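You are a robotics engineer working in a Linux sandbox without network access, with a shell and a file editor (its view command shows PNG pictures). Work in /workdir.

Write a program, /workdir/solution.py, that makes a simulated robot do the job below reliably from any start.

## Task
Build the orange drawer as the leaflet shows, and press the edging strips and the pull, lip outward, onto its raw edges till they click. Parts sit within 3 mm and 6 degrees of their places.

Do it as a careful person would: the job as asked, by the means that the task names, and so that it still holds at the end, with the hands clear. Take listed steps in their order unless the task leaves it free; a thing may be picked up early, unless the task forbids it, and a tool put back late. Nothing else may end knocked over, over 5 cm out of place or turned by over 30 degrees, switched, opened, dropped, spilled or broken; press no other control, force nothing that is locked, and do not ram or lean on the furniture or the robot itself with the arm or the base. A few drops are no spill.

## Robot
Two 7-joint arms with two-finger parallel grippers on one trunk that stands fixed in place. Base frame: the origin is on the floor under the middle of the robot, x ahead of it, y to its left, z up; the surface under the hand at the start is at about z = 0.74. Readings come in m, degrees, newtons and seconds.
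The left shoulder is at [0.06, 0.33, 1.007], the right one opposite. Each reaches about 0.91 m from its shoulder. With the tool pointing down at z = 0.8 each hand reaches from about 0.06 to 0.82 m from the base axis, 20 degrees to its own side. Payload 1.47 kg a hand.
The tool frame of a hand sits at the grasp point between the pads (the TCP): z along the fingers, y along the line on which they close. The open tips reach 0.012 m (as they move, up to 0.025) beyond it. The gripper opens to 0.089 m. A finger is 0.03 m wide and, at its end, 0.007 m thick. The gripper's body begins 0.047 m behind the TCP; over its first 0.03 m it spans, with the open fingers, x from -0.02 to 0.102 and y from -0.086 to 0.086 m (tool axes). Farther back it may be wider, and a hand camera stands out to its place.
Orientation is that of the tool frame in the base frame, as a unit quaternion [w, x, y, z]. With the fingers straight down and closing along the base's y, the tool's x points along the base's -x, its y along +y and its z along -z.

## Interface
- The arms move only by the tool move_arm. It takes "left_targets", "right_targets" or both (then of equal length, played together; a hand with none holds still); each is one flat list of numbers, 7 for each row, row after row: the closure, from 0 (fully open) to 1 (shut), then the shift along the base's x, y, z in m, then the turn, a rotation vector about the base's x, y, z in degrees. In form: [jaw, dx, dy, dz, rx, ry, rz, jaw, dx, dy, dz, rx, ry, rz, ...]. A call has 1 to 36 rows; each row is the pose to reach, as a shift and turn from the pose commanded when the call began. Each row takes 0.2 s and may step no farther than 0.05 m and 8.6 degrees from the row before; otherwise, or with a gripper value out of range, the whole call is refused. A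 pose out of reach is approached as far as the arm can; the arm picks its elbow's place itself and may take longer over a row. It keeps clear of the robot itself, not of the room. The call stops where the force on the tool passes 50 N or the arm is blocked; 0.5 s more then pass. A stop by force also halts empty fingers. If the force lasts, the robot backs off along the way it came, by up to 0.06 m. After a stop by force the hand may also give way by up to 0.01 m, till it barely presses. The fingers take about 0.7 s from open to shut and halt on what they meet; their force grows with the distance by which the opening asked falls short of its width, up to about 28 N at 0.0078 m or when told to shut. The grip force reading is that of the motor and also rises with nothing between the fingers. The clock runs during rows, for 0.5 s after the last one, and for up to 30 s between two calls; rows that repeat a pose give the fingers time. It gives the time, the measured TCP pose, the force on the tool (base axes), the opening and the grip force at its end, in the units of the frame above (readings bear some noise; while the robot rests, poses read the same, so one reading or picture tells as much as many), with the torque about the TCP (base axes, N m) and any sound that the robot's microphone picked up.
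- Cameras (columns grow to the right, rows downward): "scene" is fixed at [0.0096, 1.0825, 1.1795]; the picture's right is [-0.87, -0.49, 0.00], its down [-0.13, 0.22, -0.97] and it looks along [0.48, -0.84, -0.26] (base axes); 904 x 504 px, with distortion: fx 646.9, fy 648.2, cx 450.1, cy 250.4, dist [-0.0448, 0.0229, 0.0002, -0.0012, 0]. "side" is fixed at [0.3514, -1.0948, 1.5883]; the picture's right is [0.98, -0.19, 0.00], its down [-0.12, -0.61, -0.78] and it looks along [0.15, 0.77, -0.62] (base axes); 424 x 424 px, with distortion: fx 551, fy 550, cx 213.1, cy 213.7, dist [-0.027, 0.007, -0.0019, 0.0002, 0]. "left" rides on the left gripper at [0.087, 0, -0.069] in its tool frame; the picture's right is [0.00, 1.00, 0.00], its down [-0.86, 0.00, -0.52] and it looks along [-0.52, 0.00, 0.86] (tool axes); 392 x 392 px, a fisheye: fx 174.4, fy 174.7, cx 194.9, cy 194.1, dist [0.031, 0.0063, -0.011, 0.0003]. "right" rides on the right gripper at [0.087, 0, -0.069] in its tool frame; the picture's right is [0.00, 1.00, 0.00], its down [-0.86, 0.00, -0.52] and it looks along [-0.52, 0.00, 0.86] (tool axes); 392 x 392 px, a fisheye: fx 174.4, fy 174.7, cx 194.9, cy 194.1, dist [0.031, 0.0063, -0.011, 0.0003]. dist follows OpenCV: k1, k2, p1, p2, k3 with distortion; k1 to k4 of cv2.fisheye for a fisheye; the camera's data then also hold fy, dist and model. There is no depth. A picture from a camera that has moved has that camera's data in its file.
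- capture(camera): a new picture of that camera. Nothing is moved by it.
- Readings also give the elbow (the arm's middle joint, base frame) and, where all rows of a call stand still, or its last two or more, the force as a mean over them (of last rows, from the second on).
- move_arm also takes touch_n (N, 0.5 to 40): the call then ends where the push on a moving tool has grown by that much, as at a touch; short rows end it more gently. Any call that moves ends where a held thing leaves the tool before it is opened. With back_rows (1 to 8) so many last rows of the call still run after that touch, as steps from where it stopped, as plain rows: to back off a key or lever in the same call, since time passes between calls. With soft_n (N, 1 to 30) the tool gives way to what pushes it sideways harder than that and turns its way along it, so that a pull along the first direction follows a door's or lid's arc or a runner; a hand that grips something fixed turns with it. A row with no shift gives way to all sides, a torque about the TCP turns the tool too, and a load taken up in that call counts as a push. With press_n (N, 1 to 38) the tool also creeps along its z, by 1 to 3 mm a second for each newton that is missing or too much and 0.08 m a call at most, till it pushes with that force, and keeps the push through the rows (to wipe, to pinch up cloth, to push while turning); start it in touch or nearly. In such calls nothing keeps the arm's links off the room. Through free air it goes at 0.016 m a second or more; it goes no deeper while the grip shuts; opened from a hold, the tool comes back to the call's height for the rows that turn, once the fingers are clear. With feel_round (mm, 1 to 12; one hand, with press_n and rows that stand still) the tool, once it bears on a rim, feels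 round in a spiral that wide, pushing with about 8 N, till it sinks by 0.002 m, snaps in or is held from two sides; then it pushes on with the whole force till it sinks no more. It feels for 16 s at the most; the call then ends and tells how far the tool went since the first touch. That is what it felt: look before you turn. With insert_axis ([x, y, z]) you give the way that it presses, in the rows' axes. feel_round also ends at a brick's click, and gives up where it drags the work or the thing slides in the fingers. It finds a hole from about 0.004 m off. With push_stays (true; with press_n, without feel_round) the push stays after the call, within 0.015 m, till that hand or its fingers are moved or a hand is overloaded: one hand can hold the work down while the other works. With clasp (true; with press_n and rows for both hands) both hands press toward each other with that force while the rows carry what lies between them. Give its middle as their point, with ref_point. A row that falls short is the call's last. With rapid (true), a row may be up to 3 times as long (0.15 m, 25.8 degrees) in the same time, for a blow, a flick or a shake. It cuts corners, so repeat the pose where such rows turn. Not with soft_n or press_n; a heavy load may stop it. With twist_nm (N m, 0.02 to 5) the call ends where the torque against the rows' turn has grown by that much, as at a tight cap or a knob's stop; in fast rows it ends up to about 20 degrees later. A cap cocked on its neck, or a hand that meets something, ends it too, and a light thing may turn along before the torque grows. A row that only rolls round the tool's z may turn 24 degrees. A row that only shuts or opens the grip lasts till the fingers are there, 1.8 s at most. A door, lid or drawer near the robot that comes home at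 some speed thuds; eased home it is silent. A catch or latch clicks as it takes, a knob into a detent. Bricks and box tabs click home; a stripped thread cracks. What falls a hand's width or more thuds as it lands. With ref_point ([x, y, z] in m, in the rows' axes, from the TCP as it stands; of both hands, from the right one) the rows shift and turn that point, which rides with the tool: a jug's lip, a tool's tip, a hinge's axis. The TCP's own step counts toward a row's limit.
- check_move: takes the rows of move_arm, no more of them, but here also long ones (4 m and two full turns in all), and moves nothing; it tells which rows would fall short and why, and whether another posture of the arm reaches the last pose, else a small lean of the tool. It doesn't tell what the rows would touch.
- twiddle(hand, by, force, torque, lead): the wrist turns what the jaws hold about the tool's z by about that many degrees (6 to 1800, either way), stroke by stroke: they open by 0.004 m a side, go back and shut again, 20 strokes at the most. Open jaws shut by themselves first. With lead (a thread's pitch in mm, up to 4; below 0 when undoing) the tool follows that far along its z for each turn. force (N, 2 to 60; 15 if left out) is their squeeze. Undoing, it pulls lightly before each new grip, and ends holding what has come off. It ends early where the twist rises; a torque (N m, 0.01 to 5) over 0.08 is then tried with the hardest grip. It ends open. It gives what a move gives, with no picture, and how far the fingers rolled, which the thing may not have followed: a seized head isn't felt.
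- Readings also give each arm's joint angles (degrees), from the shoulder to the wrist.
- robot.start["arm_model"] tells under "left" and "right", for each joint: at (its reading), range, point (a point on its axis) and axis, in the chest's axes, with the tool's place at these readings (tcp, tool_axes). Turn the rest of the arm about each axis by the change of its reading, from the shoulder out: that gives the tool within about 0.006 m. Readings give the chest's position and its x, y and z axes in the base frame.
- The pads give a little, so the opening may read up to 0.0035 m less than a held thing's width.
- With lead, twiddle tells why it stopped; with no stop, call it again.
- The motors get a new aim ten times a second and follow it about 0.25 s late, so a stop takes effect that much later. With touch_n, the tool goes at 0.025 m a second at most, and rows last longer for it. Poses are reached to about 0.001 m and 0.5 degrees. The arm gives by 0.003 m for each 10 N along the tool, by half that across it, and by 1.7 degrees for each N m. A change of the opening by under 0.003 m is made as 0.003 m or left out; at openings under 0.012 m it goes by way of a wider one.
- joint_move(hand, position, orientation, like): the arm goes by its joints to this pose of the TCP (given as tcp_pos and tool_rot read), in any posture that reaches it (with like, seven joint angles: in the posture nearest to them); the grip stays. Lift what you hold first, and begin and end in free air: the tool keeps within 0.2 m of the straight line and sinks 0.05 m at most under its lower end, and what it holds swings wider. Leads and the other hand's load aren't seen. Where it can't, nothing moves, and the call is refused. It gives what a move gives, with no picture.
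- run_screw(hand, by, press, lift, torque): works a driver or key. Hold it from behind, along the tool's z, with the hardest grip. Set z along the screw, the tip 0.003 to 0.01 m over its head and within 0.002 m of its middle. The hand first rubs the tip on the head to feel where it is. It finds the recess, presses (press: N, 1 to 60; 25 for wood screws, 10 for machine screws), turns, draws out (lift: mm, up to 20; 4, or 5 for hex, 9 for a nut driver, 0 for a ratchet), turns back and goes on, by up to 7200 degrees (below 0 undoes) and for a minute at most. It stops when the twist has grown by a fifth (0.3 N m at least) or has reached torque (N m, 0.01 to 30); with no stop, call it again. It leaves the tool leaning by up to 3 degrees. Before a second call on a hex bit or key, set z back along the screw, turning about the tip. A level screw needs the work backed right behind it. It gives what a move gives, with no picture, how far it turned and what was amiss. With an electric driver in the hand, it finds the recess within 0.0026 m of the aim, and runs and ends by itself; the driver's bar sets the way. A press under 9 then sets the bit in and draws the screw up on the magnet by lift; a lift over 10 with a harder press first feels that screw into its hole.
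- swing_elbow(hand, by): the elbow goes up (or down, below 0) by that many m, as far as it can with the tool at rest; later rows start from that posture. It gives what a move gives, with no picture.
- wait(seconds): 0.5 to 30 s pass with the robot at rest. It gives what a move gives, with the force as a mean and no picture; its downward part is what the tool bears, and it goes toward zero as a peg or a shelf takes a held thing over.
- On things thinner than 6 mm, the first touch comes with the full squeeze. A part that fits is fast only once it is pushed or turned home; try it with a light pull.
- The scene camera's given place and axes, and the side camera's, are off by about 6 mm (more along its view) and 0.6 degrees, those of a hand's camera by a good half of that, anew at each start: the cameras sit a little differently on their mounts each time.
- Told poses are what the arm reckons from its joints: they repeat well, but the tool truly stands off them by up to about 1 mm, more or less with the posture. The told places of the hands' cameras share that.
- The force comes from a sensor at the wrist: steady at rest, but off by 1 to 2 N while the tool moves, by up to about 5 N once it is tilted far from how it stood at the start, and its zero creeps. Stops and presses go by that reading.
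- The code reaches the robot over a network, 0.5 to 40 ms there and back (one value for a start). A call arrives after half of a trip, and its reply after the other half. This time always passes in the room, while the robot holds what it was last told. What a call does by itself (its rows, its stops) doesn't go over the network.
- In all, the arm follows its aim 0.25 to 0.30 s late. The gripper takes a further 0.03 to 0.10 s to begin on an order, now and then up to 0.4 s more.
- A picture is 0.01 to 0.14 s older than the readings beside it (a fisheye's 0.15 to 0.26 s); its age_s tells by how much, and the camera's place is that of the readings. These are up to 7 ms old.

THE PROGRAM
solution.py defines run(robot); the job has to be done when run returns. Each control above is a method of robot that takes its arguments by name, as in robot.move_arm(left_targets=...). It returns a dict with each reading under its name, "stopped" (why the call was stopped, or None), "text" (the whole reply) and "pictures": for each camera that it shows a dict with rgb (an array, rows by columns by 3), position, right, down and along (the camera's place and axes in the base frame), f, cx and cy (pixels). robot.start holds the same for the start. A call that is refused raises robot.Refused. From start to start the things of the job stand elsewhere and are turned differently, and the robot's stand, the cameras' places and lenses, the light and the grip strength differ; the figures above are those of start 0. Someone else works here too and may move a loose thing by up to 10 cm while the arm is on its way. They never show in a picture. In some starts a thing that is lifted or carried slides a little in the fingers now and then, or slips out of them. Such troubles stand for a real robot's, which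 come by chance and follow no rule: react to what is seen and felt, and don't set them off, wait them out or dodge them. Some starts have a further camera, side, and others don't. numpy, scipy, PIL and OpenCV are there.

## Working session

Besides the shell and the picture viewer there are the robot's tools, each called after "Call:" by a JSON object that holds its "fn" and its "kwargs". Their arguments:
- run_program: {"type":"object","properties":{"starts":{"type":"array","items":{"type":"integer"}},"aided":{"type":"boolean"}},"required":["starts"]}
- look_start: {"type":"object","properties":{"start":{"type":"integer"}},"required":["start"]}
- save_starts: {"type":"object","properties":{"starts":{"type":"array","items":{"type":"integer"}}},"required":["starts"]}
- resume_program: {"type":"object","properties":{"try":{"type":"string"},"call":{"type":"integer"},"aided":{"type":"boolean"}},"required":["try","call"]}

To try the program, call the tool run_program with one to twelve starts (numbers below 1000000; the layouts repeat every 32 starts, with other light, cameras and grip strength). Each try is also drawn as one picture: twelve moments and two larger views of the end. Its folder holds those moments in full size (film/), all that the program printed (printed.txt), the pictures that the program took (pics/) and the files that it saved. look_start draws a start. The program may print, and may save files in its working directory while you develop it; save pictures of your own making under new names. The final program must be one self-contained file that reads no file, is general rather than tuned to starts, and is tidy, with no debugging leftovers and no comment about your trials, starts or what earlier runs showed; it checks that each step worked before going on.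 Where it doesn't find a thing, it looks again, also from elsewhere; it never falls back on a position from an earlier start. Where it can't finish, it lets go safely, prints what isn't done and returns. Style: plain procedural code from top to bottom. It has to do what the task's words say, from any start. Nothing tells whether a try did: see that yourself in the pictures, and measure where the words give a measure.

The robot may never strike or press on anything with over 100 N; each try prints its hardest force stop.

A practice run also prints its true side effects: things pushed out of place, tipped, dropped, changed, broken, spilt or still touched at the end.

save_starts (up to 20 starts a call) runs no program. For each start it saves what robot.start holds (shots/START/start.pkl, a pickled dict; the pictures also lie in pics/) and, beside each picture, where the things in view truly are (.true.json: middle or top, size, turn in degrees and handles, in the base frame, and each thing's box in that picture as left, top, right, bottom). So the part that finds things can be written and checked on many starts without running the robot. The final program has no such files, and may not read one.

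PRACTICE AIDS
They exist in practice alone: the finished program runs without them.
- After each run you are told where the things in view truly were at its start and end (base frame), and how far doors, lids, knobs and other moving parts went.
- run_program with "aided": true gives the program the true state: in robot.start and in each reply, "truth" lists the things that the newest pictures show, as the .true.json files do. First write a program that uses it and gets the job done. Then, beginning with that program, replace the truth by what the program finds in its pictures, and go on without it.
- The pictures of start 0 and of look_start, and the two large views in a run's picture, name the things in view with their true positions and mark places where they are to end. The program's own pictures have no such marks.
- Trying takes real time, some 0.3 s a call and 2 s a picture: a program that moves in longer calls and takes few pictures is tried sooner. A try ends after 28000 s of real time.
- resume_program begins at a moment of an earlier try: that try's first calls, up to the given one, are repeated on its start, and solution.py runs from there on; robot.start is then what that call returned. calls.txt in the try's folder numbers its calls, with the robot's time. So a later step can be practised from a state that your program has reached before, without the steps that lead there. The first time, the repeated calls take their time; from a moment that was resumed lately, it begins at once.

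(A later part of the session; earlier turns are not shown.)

Call:
{"fn": "run_program", "kwargs": {"starts": [148,149,150,151,152,153,154,155,156,157,158,159]}}

```text
start 148: the program ran to its end; ended at 987 s after 563 calls; force stops 0; side effects: none; picture: runs/029_start148/film.png
truly, at the start (base frame, m): drawer bottom middle [0.55, 0.113, 0.753], turned 178.0 degrees; orange drawer front middle [0.745, 0.496, 0.769], turned -54.0 degrees; long drawer back middle [0.727, 0.227, 0.765], turned 91.0 degrees; slotted drawer side middle [0.52, 0.415, 0.771], turned -90.0 degrees; slotted drawer side middle [0.464, 0.327, 0.769], turned -92.0 degrees; long divider middle [0.649, -0.165, 0.765], turned -90.0 degrees; long divider middle [0.688, -0.165, 0.765], turned -90.0 degrees; short divider middle [0.532, -0.165, 0.765], turned -90.0 degrees; short divider middle [0.571, -0.165, 0.765], turned -90.0 degrees; short divider middle [0.61, -0.165, 0.765], turned -90.0 degrees; short edging strip middle [0.4, 0.05, 0.747], turned -79.0 degrees; short edging strip middle [0.406, -0.257, 0.747], turned 150.0 degrees; long edging strip middle [0.56, -0.023, 0.747], turned 178.0 degrees; edge pull strip middle [0.409, 0.415, 0.761], turned -90.0 degrees
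truly, at the end (base frame, m): drawer bottom middle [0.498, 0.111, 0.753], turned 178.0 degrees; orange drawer front middle [0.5, 0.19, 0.785], turned -2.0 degrees; long drawer back middle [0.495, 0.033, 0.781], turned 178.0 degrees; slotted drawer side middle [0.399, 0.114, 0.781], turned -92.0 degrees; slotted drawer side middle [0.595, 0.108, 0.781], turned 88.0 degrees; long divider middle [0.497, 0.088, 0.775], turned 178.0 degrees; long divider middle [0.499, 0.135, 0.775], turned 178.0 degrees; short divider middle [0.498, 0.112, 0.775], turned -92.0 degrees; short divider middle [0.544, 0.11, 0.775], turned -92.0 degrees; short divider middle [0.452, 0.113, 0.775], turned -92.0 degrees; short edging strip middle [0.595, 0.108, 0.808], turned -92.0 degrees; short edging strip middle [0.399, 0.114, 0.808], turned -92.0 degrees; long edging strip middle [0.495, 0.033, 0.808], turned 178.0 degrees; edge pull strip middle [0.5, 0.197, 0.816], turned 178.0 degrees
The drawer is built.

start 149: the program ran to its end; ended at 1048 s after 567 calls; force stops 0; side effects: none; picture: runs/029_start149/film.png
truly, at the start (base frame, m): drawer bottom middle [0.623, 0.028, 0.753], turned 99.0 degrees; orange drawer front middle [0.704, 0.403, 0.773], turned 25.0 degrees; long drawer back middle [0.601, 0.25, 0.765], turned -2.0 degrees; slotted drawer side middle [0.52, 0.365, 0.771], turned -90.0 degrees; slotted drawer side middle [0.498, 0.192, 0.765], turned 165.0 degrees; long divider middle [0.649, -0.215, 0.765], turned -90.0 degrees; long divider middle [0.688, -0.215, 0.765], turned -90.0 degrees; short divider middle [0.532, -0.215, 0.765], turned -90.0 degrees; short divider middle [0.571, -0.215, 0.765], turned -90.0 degrees; short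 divider middle [0.61, -0.215, 0.765], turned -90.0 degrees; short edging strip middle [0.415, -0.215, 0.761], turned -90.0 degrees; short edging strip middle [0.454, -0.215, 0.761], turned -90.0 degrees; long edging strip middle [0.493, -0.215, 0.761], turned -90.0 degrees; edge pull strip middle [0.379, 0.225, 0.746], turned 85.0 degrees
truly, at the end (base frame, m): drawer bottom middle [0.6, 0.028, 0.753], turned 100.0 degrees; orange drawer front middle [0.678, 0.042, 0.785], turned -80.0 degrees; long drawer back middle [0.523, 0.014, 0.781], turned -80.0 degrees; slotted drawer side middle [0.583, 0.125, 0.781], turned -170.0 degrees; slotted drawer side middle [0.617, -0.068, 0.781], turned 10.0 degrees; long divider middle [0.577, 0.024, 0.775], turned -80.0 degrees; long divider middle [0.623, 0.032, 0.775], turned -80.0 degrees; short divider middle [0.593, 0.073, 0.775], turned -170.0 degrees; short divider middle [0.608, -0.017, 0.775], turned -170.0 degrees; short divider middle [0.6, 0.028, 0.775], turned -170.0 degrees; short edging strip middle [0.583, 0.125, 0.808], turned -170.0 degrees; short edging strip middle [0.617, -0.068, 0.808], turned -170.0 degrees; long edging strip middle [0.523, 0.014, 0.808], turned -80.0 degrees; edge pull strip middle [0.684, 0.043, 0.816], turned 100.0 degrees
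The drawer is built.

start 150: the program ran to its end; ended at 1054 s after 580 calls; force stops 0; side effects: none; picture: runs/029_start150/film.png
truly, at the start (base frame, m): drawer bottom middle [0.627, 0.108, 0.753], turned -79.0 degrees; orange drawer front middle [0.804, 0.221, 0.769], turned -89.0 degrees; long drawer back middle [0.676, 0.46, 0.769], turned 95.0 degrees; slotted drawer side middle [0.663, 0.279, 0.765], turned 15.0 degrees; slotted drawer side middle [0.515, 0.365, 0.771], turned -90.0 degrees; long divider middle [0.699, -0.215, 0.765], turned -90.0 degrees; long divider middle [0.738, -0.215, 0.765], turned -90.0 degrees; short divider middle [0.582, -0.215, 0.765], turned -90.0 degrees; short divider middle [0.621, -0.215, 0.765], turned -90.0 degrees; short divider middle [0.66, -0.215, 0.765], turned -90.0 degrees; short edging strip middle [0.465, -0.215, 0.761], turned -90.0 degrees; short edging strip middle [0.504, -0.215, 0.761], turned -90.0 degrees; long edging strip middle [0.447, -0.008, 0.747], turned 72.0 degrees; edge pull strip middle [0.459, 0.365, 0.761], turned -90.0 degrees
truly, at the end (base frame, m): drawer bottom middle [0.509, 0.11, 0.753], turned -77.0 degrees; orange drawer front middle [0.432, 0.091, 0.785], turned -77.0 degrees; long drawer back middle [0.584, 0.127, 0.781], turned -77.0 degrees; slotted drawer side middle [0.486, 0.205, 0.781], turned -167.0 degrees; slotted drawer side middle [0.531, 0.014, 0.781], turned 13.0 degrees; long divider middle [0.531, 0.115, 0.775], turned -77.0 degrees; long divider middle [0.486, 0.104, 0.775], turned -77.0 degrees; short divider middle [0.509, 0.11, 0.775], turned -167.0 degrees; short divider middle [0.498, 0.154, 0.775], turned -167.0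 degrees; short divider middle [0.519, 0.065, 0.775], turned -167.0 degrees; short edging strip middle [0.531, 0.014, 0.808], turned -167.0 degrees; short edging strip middle [0.486, 0.205, 0.808], turned -167.0 degrees; long edging strip middle [0.584, 0.127, 0.808], turned 103.0 degrees; edge pull strip middle [0.425, 0.09, 0.816], turned -77.0 degrees
The drawer is built.

start 151: the program ran to its end; ended at 1213 s after 644 calls; force stops 0; side effects: none; picture: runs/029_start151/film.png
truly, at the start (base frame, m): drawer bottom middle [0.502, 0.11, 0.753], turned 112.0 degrees; orange drawer front middle [0.691, 0.274, 0.769], turned 94.0 degrees; long drawer back middle [0.575, 0.415, 0.771], turned -90.0 degrees; slotted drawer side middle [0.52, 0.415, 0.771], turned -90.0 degrees; slotted drawer side middle [0.675, 0.495, 0.765], turned 15.0 degrees; long divider middle [0.649, -0.165, 0.765], turned -90.0 degrees; long divider middle [0.688, -0.165, 0.765], turned -90.0 degrees; short divider middle [0.532, -0.165, 0.765], turned -90.0 degrees; short divider middle [0.571, -0.165, 0.765], turned -90.0 degrees; short divider middle [0.61, -0.165, 0.765], turned -90.0 degrees; short edging strip middle [0.371, -0.109, 0.748], turned -99.0 degrees; short edging strip middle [0.7, 0.02, 0.747], turned -86.0 degrees; long edging strip middle [0.493, -0.165, 0.761], turned -90.0 degrees; edge pull strip middle [0.409, 0.415, 0.761], turned -90.0 degrees
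truly, at the end (base frame, m): drawer bottom middle [0.502, 0.11, 0.753], turned 113.0 degrees; orange drawer front middle [0.576, 0.14, 0.785], turned 112.0 degrees; long drawer back middle [0.43, 0.08, 0.781], turned 113.0 degrees; slotted drawer side middle [0.54, 0.019, 0.781], turned 23.0 degrees; slotted drawer side middle [0.465, 0.201, 0.781], turned -158.0 degrees; long divider middle [0.481, 0.101, 0.775], turned -68.0 degrees; long divider middle [0.524, 0.119, 0.775], turned 112.0 degrees; short divider middle [0.503, 0.11, 0.775], turned -158.0 degrees; short divider middle [0.52, 0.068, 0.775], turned -158.0 degrees; short divider middle [0.485, 0.153, 0.775], turned -158.0 degrees; short edging strip middle [0.465, 0.201, 0.808], turned -157.0 degrees; short edging strip middle [0.54, 0.019, 0.808], turned -157.0 degrees; long edging strip middle [0.43, 0.08, 0.808], turned -68.0 degrees; edge pull strip middle [0.582, 0.143, 0.816], turned 113.0 degrees
Trouble: the long divider slipped out of the fingers
Trouble: the long divider is no longer where it was seen
The drawer is built.

start 152: the program ran to its end; ended at 980 s after 548 calls; force stops 0; side effects: none; picture: runs/029_start152/film.png
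truly, at the start (base frame, m): drawer bottom middle [0.625, -0.019, 0.753], turned 11.0 degrees; orange drawer front middle [0.828, 0.357, 0.769], turned 114.0 degrees; long drawer back middle [0.675, 0.315, 0.771], turned -90.0 degrees; slotted drawer side middle [0.62, 0.315, 0.771], turned -90.0 degrees; slotted drawer side middle [0.565, 0.315, 0.771], turned -90.0 degrees; long divider middle [0.749, -0.265, 0.765], turned -90.0 degrees; long divider middle [0.788, -0.265, 0.765], turned -90.0 degrees; short divider middle [0.632, -0.265, 0.765], turned -90.0 degrees; short divider middle [0.671, -0.265, 0.765], turned -90.0 degrees; short divider middle [0.71, -0.265, 0.765], turned -90.0 degrees; short edging strip middle [0.515, -0.265, 0.761], turned -90.0 degrees; short edging strip middle [0.554, -0.265, 0.761], turned -90.0 degrees; long edging strip middle [0.593, -0.265, 0.761], turned -90.0 degrees; edge pull strip middle [0.509, 0.315, 0.761], turned -90.0 degrees
truly, at the end (base frame, m): drawer bottom middle [0.573, -0.02, 0.753], turned 11.0 degrees; orange drawer front middle [0.588, -0.097, 0.785], turned -169.0 degrees; long drawer back middle [0.558, 0.057, 0.781], turned 11.0 degrees; slotted drawer side middle [0.669, -0.001, 0.781], turned 101.0 degrees; slotted drawer side middle [0.477, -0.038, 0.781], turned -79.0 degrees; long divider middle [0.569, 0.003, 0.775], turned -169.0 degrees; long divider middle [0.577, -0.043, 0.775], turned -169.0 degrees; short divider middle [0.573, -0.02, 0.775], turned -79.0 degrees; short divider middle [0.528, -0.028, 0.775], turned -79.0 degrees; short divider middle [0.619, -0.011, 0.775], turned -79.0 degrees; short edging strip middle [0.67, -0.001, 0.808], turned -79.0 degrees; short edging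 strip middle [0.477, -0.038, 0.808], turned -79.0 degrees; long edging strip middle [0.558, 0.057, 0.808], turned -169.0 degrees; edge pull strip middle [0.589, -0.104, 0.816], turned 11.0 degrees
The drawer is built.

start 153: the program ran to its end; ended at 980 s after 550 calls; force stops 0; side effects: none; picture: runs/029_start153/film.png
truly, at the start (base frame, m): drawer bottom middle [0.512, 0.088, 0.753], turned 170.0 degrees; orange drawer front middle [0.622, 0.538, 0.769], turned 7.0 degrees; long drawer back middle [0.561, 0.226, 0.765], turned 175.0 degrees; slotted drawer side middle [0.52, 0.415, 0.771], turned -90.0 degrees; slotted drawer side middle [0.465, 0.415, 0.771], turned -90.0 degrees; long divider middle [0.649, -0.165, 0.765], turned -90.0 degrees; long divider middle [0.688, -0.165, 0.765], turned -90.0 degrees; short divider middle [0.532, -0.165, 0.765], turned -90.0 degrees; short divider middle [0.571, -0.165, 0.765], turned -90.0 degrees; short divider middle [0.61, -0.165, 0.765], turned -90.0 degrees; short edging strip middle [0.415, -0.165, 0.761], turned -90.0 degrees; short edging strip middle [0.454, -0.165, 0.761], turned -90.0 degrees; long edging strip middle [0.493, -0.165, 0.761], turned -90.0 degrees; edge pull strip middle [0.376, 0.327, 0.752], turned 83.0 degrees
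truly, at the end (base frame, m): drawer bottom middle [0.513, 0.088, 0.753], turned 170.0 degrees; orange drawer front middle [0.527, 0.166, 0.785], turned -10.0 degrees; long drawer back middle [0.499, 0.012, 0.781], turned 170.0 degrees; slotted drawer side middle [0.61, 0.071, 0.781], turned 80.0 degrees; slotted drawer side middle [0.417, 0.106, 0.781], turned -100.0 degrees; long divider middle [0.509, 0.066, 0.775], turned 170.0 degrees; long divider middle [0.517, 0.112, 0.775], turned 170.0 degrees; short divider middle [0.514, 0.089, 0.775], turned -100.0 degrees; short divider middle [0.559, 0.08, 0.775], turned -100.0 degrees; short divider middle [0.468, 0.097, 0.775], turned -100.0 degrees; short edging strip middle [0.417, 0.106, 0.808], turned -100.0 degrees; short edging strip middle [0.61, 0.071, 0.808], turned -100.0 degrees; long edging strip middle [0.499, 0.012, 0.808], turned 170.0 degrees; edge pull strip middle [0.529, 0.172, 0.816], turned 170.0 degrees
The drawer is built.

start 154: the program ran to its end; ended at 1400 s after 704 calls; force stops 0; side effects: none; picture: runs/029_start154/film.png
truly, at the start (base frame, m): drawer bottom middle [0.688, 0.109, 0.753], turned 78.0 degrees; orange drawer front middle [0.68, 0.415, 0.775], turned -90.0 degrees; long drawer back middle [0.625, 0.415, 0.771], turned -90.0 degrees; slotted drawer side middle [0.752, 0.378, 0.765], turned -115.0 degrees; slotted drawer side middle [0.412, 0.398, 0.765], turned 95.0 degrees; long divider middle [0.699, -0.165, 0.765], turned -90.0 degrees; long divider middle [0.738, -0.165, 0.765], turned -90.0 degrees; short divider middle [0.582, -0.165, 0.765], turned -90.0 degrees; short divider middle [0.621, -0.165, 0.765], turned -90.0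 degrees; short divider middle [0.66, -0.165, 0.765], turned -90.0 degrees; short edging strip middle [0.442, -0.012, 0.747], turned 100.0 degrees; short edging strip middle [0.412, -0.235, 0.747], turned 85.0 degrees; long edging strip middle [0.543, -0.165, 0.761], turned -90.0 degrees; edge pull strip middle [0.459, 0.415, 0.761], turned -90.0 degrees
truly, at the end (base frame, m): drawer bottom middle [0.482, 0.148, 0.753], turned 78.0 degrees; orange drawer front middle [0.559, 0.13, 0.785], turned 78.0 degrees; long drawer back middle [0.406, 0.165, 0.781], turned 78.0 degrees; slotted drawer side middle [0.503, 0.244, 0.781], turned 168.0 degrees; slotted drawer side middle [0.461, 0.052, 0.781], turned -12.0 degrees; long divider middle [0.459, 0.152, 0.775], turned -102.0 degrees; long divider middle [0.505, 0.142, 0.775], turned -102.0 degrees; short divider middle [0.482, 0.147, 0.775], turned 168.0 degrees; short divider middle [0.472, 0.102, 0.775], turned 168.0 degrees; short divider middle [0.492, 0.192, 0.775], turned 168.0 degrees; short edging strip middle [0.461, 0.052, 0.808], turned -12.0 degrees; short edging strip middle [0.503, 0.244, 0.808], turned -12.0 degrees; long edging strip middle [0.406, 0.165, 0.808], turned -102.0 degrees; edge pull strip middle [0.566, 0.129, 0.816], turned 78.0 degrees
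Trouble: the drawer is no longer where it was seen
Trouble: the long divider slipped out of the fingers
Trouble: the pull slipped out of the fingers
The drawer is built.

start 155: the program ran to its end; ended at 945 s after 540 calls; force stops 0; side effects: none; picture: runs/029_start155/film.png
truly, at the start (base frame, m): drawer bottom middle [0.557, 0.101, 0.753], turned -173.0 degrees; orange drawer front middle [0.664, 0.349, 0.769], turned -91.0 degrees; long drawer back middle [0.575, 0.365, 0.771], turned -90.0 degrees; slotted drawer side middle [0.703, 0.272, 0.765], turned 89.0 degrees; slotted drawer side middle [0.465, 0.365, 0.771], turned -90.0 degrees; long divider middle [0.649, -0.215, 0.765], turned -90.0 degrees; long divider middle [0.688, -0.215, 0.765], turned -90.0 degrees; short divider middle [0.532, -0.215, 0.765], turned -90.0 degrees; short divider middle [0.571, -0.215, 0.765], turned -90.0 degrees; short divider middle [0.61, -0.215, 0.765], turned -90.0 degrees; short edging strip middle [0.415, -0.215, 0.761], turned -90.0 degrees; short edging strip middle [0.531, -0.086, 0.747], turned 162.0 degrees; long edging strip middle [0.373, -0.102, 0.747], turned 88.0 degrees; edge pull strip middle [0.409, 0.365, 0.761], turned -90.0 degrees; leaflet middle [0.845, 0.116, 0.873], turned -87.0 degrees
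truly, at the end (base frame, m): drawer bottom middle [0.5, 0.1, 0.753], turned -174.0 degrees; orange drawer front middle [0.492, 0.179, 0.785], turned -174.0 degrees; long drawer back middle [0.508, 0.023, 0.781], turned -174.0 degrees; slotted drawer side middle [0.403, 0.09, 0.781], turned -84.0 degrees; slotted drawer side middle [0.597, 0.11, 0.781], turned 96.0 degrees; long divider middle [0.502, 0.077, 0.775], turned -174.0 degrees; long divider middle [0.497, 0.124, 0.775], turned -174.0 degrees; short divider middle [0.5, 0.1, 0.775], turned -84.0 degrees; short divider middle [0.546, 0.105, 0.775], turned -84.0 degrees; short divider middle [0.454, 0.096, 0.775], turned -84.0 degrees; short edging strip middle [0.403, 0.09, 0.808], turned -84.0 degrees; short edging strip middle [0.597, 0.11, 0.808], turned -84.0 degrees; long edging strip middle [0.508, 0.023, 0.808], turned 6.0 degrees; edge pull strip middle [0.491, 0.185, 0.816], turned -174.0 degrees
The drawer is built.

start 156: the program ran to its end; ended at 983 s after 541 calls; force stops 0; side effects: none; picture: runs/029_start156/film.png
truly, at the start (base frame, m): drawer bottom middle [0.622, -0.006, 0.753], turned 92.0 degrees; orange drawer front middle [0.767, 0.418, 0.769], turned -27.0 degrees; long drawer back middle [0.779, -0.045, 0.765], turned -69.0 degrees; slotted drawer side middle [0.652, 0.188, 0.765], turned -101.0 degrees; slotted drawer side middle [0.547, 0.171, 0.765], turned -160.0 degrees; long divider middle [0.749, -0.265, 0.765], turned -90.0 degrees; long divider middle [0.788, -0.265, 0.765], turned -90.0 degrees; short divider middle [0.632, -0.265, 0.765], turned -90.0 degrees; short divider middle [0.671, -0.265, 0.765], turned -90.0 degrees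; short divider middle [0.71, -0.265, 0.765], turned -90.0 degrees; short edging strip middle [0.464, -0.254, 0.747], turned 96.0 degrees; short edging strip middle [0.554, -0.265, 0.761], turned -90.0 degrees; long edging strip middle [0.593, -0.265, 0.761], turned -90.0 degrees; edge pull strip middle [0.508, 0.414, 0.757], turned -89.0 degrees
truly, at the end (base frame, m): drawer bottom middle [0.58, -0.005, 0.753], turned 92.0 degrees; orange drawer front middle [0.659, -0.002, 0.785], turned -88.0 degrees; long drawer back middle [0.502, -0.007, 0.781], turned -88.0 degrees; slotted drawer side middle [0.576, 0.093, 0.781], turned -178.0 degrees; slotted drawer side middle [0.582, -0.103, 0.781], turned 2.0 degrees; long divider middle [0.556, -0.006, 0.775], turned -88.0 degrees; long divider middle [0.603, -0.004, 0.775], turned -88.0 degrees; short divider middle [0.58, -0.005, 0.775], turned -178.0 degrees; short divider middle [0.581, -0.051, 0.775], turned -179.0 degrees; short divider middle [0.578, 0.041, 0.775], turned -178.0 degrees; short edging strip middle [0.576, 0.093, 0.808], turned 2.0 degrees; short edging strip middle [0.582, -0.103, 0.808], turned -178.0 degrees; long edging strip middle [0.502, -0.007, 0.808], turned -88.0 degrees; edge pull strip middle [0.665, -0.002, 0.816], turned 92.0 degrees
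The drawer is built.

start 157: the program ran to its end; ended at 991 s after 543 calls; force stops 0; side effects: none; picture: runs/029_start157/film.png
truly, at the start (base frame, m): drawer bottom middle [0.551, -0.013, 0.753], turned 152.0 degrees; orange drawer front middle [0.68, 0.265, 0.775], turned -90.0 degrees; long drawer back middle [0.625, 0.265, 0.771], turned -90.0 degrees; slotted drawer side middle [0.57, 0.265, 0.771], turned -90.0 degrees; slotted drawer side middle [0.807, 0.222, 0.765], turned -19.0 degrees; long divider middle [0.699, -0.315, 0.765], turned -90.0 degrees; long divider middle [0.738, -0.315, 0.765], turned -90.0 degrees; short divider middle [0.582, -0.315, 0.765], turned -90.0 degrees; short divider middle [0.621, -0.317, 0.765], turned -90.0 degrees; short divider middle [0.66, -0.315, 0.765], turned -90.0 degrees; short edging strip middle [0.429, -0.245, 0.748], turned 79.0 degrees; short edging strip middle [0.504, -0.315, 0.761], turned -90.0 degrees; long edging strip middle [0.543, -0.315, 0.761], turned -90.0 degrees; edge pull strip middle [0.459, 0.265, 0.761], turned -90.0 degrees
truly, at the end (base frame, m): drawer bottom middle [0.551, -0.012, 0.753], turned 152.0 degrees; orange drawer front middle [0.588, 0.057, 0.785], turned -28.0 degrees; long drawer back middle [0.514, -0.081, 0.781], turned -28.0 degrees; slotted drawer side middle [0.637, -0.059, 0.781], turned 62.0 degrees; slotted drawer side middle [0.464, 0.034, 0.781], turned -118.0 degrees; long divider middle [0.54, -0.033, 0.775], turned 152.0 degrees; long divider middle [0.563, 0.009, 0.775], turned 152.0 degrees; short divider middle [0.551, -0.012, 0.775], turned -118.0 degrees; short divider middle [0.592, -0.034, 0.775], turned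 -118.0 degrees; short divider middle [0.511, 0.01, 0.775], turned -118.0 degrees; short edging strip middle [0.637, -0.059, 0.808], turned -118.0 degrees; short edging strip middle [0.464, 0.034, 0.808], turned -118.0 degrees; long edging strip middle [0.514, -0.081, 0.808], turned 152.0 degrees; edge pull strip middle [0.591, 0.063, 0.816], turned 152.0 degrees
The drawer is built.

start 158: the program ran to its end; ended at 1142 s after 635 calls; force stops 0; side effects: none; picture: runs/029_start158/film.png
truly, at the start (base frame, m): drawer bottom middle [0.675, 0.004, 0.753], turned 177.0 degrees; orange drawer front middle [0.734, 0.37, 0.769], turned -96.0 degrees; long drawer back middle [0.65, 0.167, 0.765], turned -23.0 degrees; slotted drawer side middle [0.57, 0.365, 0.771], turned -90.0 degrees; slotted drawer side middle [0.465, 0.15, 0.765], turned 22.0 degrees; long divider middle [0.699, -0.215, 0.765], turned -90.0 degrees; long divider middle [0.738, -0.215, 0.765], turned -90.0 degrees; short divider middle [0.582, -0.215, 0.765], turned -90.0 degrees; short divider middle [0.621, -0.215, 0.765], turned -90.0 degrees; short divider middle [0.66, -0.215, 0.765], turned -90.0 degrees; short edging strip middle [0.465, -0.215, 0.761], turned -90.0 degrees; short edging strip middle [0.453, 0.018, 0.747], turned -136.0 degrees; long edging strip middle [0.543, -0.215, 0.761], turned -90.0 degrees; edge pull strip middle [0.459, 0.365, 0.761], turned -90.0 degrees
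truly, at the end (base frame, m): drawer bottom middle [0.572, 0.003, 0.753], turned 176.0 degrees; orange drawer front middle [0.578, 0.082, 0.785], turned 176.0 degrees; long drawer back middle [0.566, -0.075, 0.781], turned -4.0 degrees; slotted drawer side middle [0.474, 0.011, 0.781], turned -94.0 degrees; slotted drawer side middle [0.67, -0.004, 0.781], turned 86.0 degrees; long divider middle [0.57, -0.02, 0.775], turned 176.0 degrees; long divider middle [0.574, 0.027, 0.775], turned 176.0 degrees; short divider middle [0.572, 0.003, 0.775], turned -94.0 degrees; short divider middle [0.618, 0.0, 0.775], turned -94.0 degrees; short divider middle [0.526, 0.007, 0.775], turned -94.0 degrees; short edging strip middle [0.474, 0.011, 0.808], turned -94.0 degrees; short edging strip middle [0.67, -0.004, 0.808], turned -94.0 degrees; long edging strip middle [0.566, -0.075, 0.808], turned 176.0 degrees; edge pull strip middle [0.579, 0.088, 0.816], turned 176.0 degrees
Trouble: the fingers did not get round the short strip
The drawer is built.

start 159: the program ran to its end; ended at 1206 s after 646 calls; force stops 0; side effects: none; picture: runs/029_start159/film.png
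truly, at the start (base frame, m): drawer bottom middle [0.672, 0.086, 0.753], turned -86.0 degrees; orange drawer front middle [0.839, 0.219, 0.769], turned 95.0 degrees; long drawer back middle [0.675, 0.365, 0.771], turned -90.0 degrees; slotted drawer side middle [0.62, 0.365, 0.771], turned -90.0 degrees; slotted drawer side middle [0.875, 0.422, 0.765], turned 90.0 degrees; long divider middle [0.749, -0.215, 0.765], turned -90.0 degrees; long divider middle [0.788, -0.215, 0.765], turned -90.0 degrees; short divider middle [0.632, -0.215, 0.765], turned -90.0 degrees; short divider middle [0.671, -0.215, 0.765], turned -90.0 degrees; short divider middle [0.71, -0.215, 0.765], turned -90.0 degrees; short edging strip middle [0.515, -0.215, 0.761], turned -90.0 degrees; short edging strip middle [0.51, -0.067, 0.747], turned -56.0 degrees; long edging strip middle [0.593, -0.215, 0.761], turned -90.0 degrees; edge pull strip middle [0.509, 0.365, 0.761], turned -90.0 degrees
truly, at the end (base frame, m): drawer bottom middle [0.534, 0.085, 0.753], turned -85.0 degrees; orange drawer front middle [0.455, 0.079, 0.785], turned 95.0 degrees; long drawer back middle [0.612, 0.092, 0.781], turned 95.0 degrees; slotted drawer side middle [0.526, 0.183, 0.781], turned -175.0 degrees; slotted drawer side middle [0.542, -0.013, 0.781], turned 5.0 degrees; long divider middle [0.557, 0.087, 0.775], turned -85.0 degrees; long divider middle [0.511, 0.083, 0.775], turned -85.0 degrees; short divider middle [0.534, 0.085, 0.775], turned -175.0 degrees; short divider middle [0.53, 0.131, 0.775], turned -175.0 degrees; short divider middle [0.538, 0.04, 0.775], turned -175.0 degrees; short edging strip middle [0.542, -0.013, 0.808], turned -175.0 degrees; short edging strip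 middle [0.526, 0.183, 0.808], turned -175.0 degrees; long edging strip middle [0.612, 0.092, 0.808], turned -85.0 degrees; edge pull strip middle [0.449, 0.078, 0.816], turned -85.0 degrees
Trouble: the short strip is no longer where it was seen
Trouble: the short strip slipped out of the fingers
The drawer is built.
```

```bash
cd /workdir && md5sum solution.py dev/solution_v22.py && wc -l solution.py && python -c "import ast;ast.parse(open('solution.py').read());print('parses')" && grep -nE "open\(|truth|imwrite|pickle|np\.load|np\.save" solution.py; ls runs | tail -14; ls runs/029_start154 runs/029_start159
```

```text
eb962fd0fbe8505af6f7ff87847a702d  solution.py
eb962fd0fbe8505af6f7ff87847a702d  dev/solution_v22.py
1630 solution.py
parses
028_start146
028_start147
029_start148
029_start149
029_start150
029_start151
029_start152
029_start153
029_start154
029_start155
029_start156
029_start157
029_start158
029_start159
runs/029_start154:
calls.txt
film
film.png
pics
printed.txt
solution.py

runs/029_start159:
calls.txt
film
film.png
pics
printed.txt
solution.py
```

View /workdir/runs/029_start154/film.png

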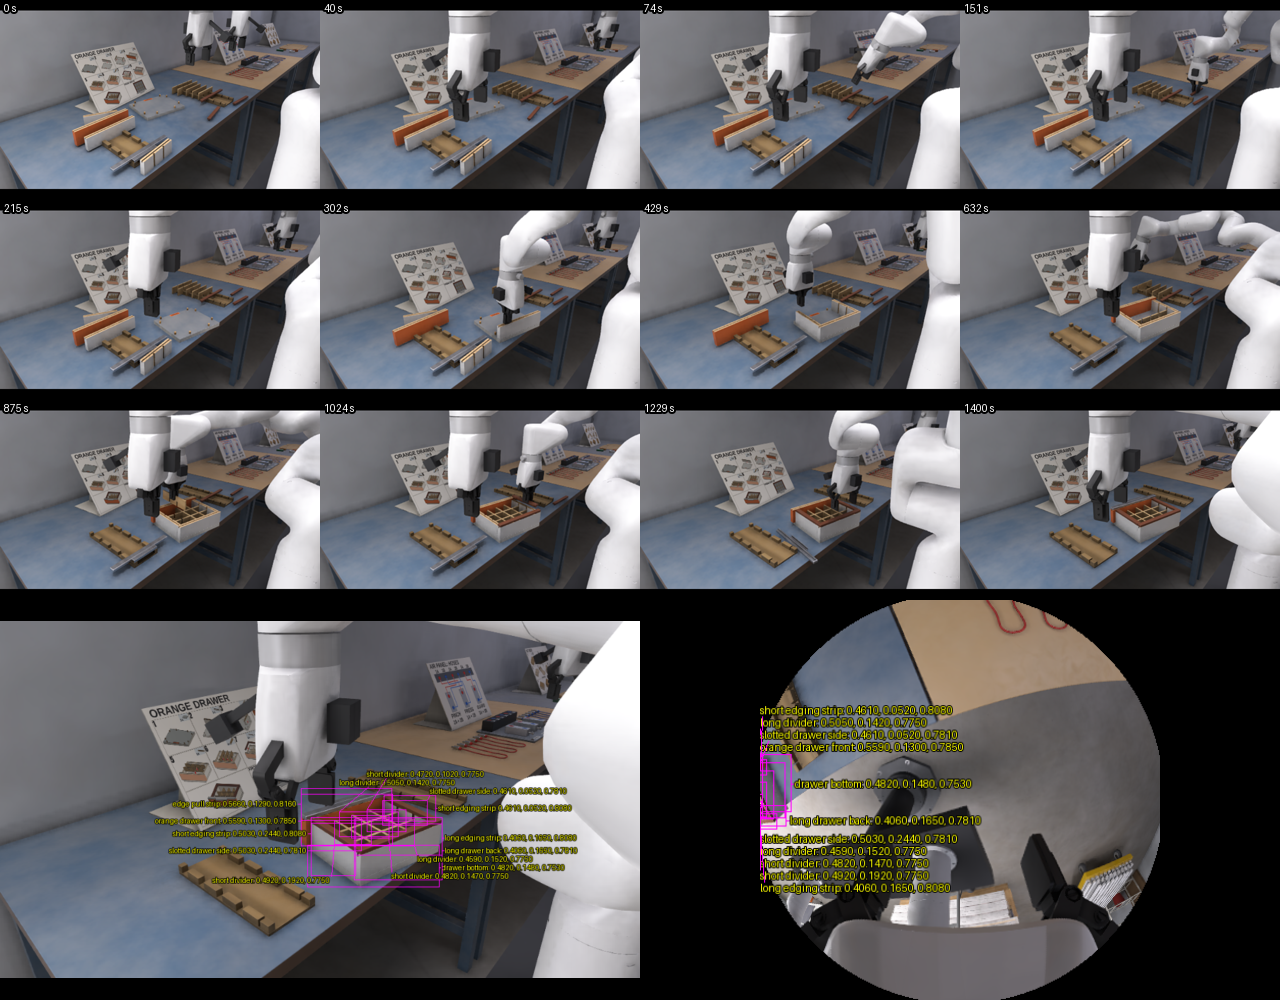

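```bash
cd /workdir && for d in runs/029_start*; do echo "== $d $(md5sum < $d/solution.py | cut -c1-8)"; cat $d/printed.txt | cut -c1-160; done
```

```text
== runs/029_start148 eb962fd0
The drawer is built.
== runs/029_start149 eb962fd0
The drawer is built.
== runs/029_start150 eb962fd0
The drawer is built.
== runs/029_start151 eb962fd0
Trouble: the long divider slipped out of the fingers
Trouble: the long divider is no longer where it was seen
The drawer is built.
== runs/029_start152 eb962fd0
The drawer is built.
== runs/029_start153 eb962fd0
The drawer is built.
== runs/029_start154 eb962fd0
Trouble: the drawer is no longer where it was seen
Trouble: the long divider slipped out of the fingers
Trouble: the pull slipped out of the fingers
The drawer is built.
== runs/029_start155 eb962fd0
The drawer is built.
== runs/029_start156 eb962fd0
The drawer is built.
== runs/029_start157 eb962fd0
The drawer is built.
== runs/029_start158 eb962fd0
Trouble: the fingers did not get round the short strip
The drawer is built.
== runs/029_start159 eb962fd0
Trouble: the short strip is no longer where it was seen
Trouble: the short strip slipped out of the fingers
The drawer is built.
```

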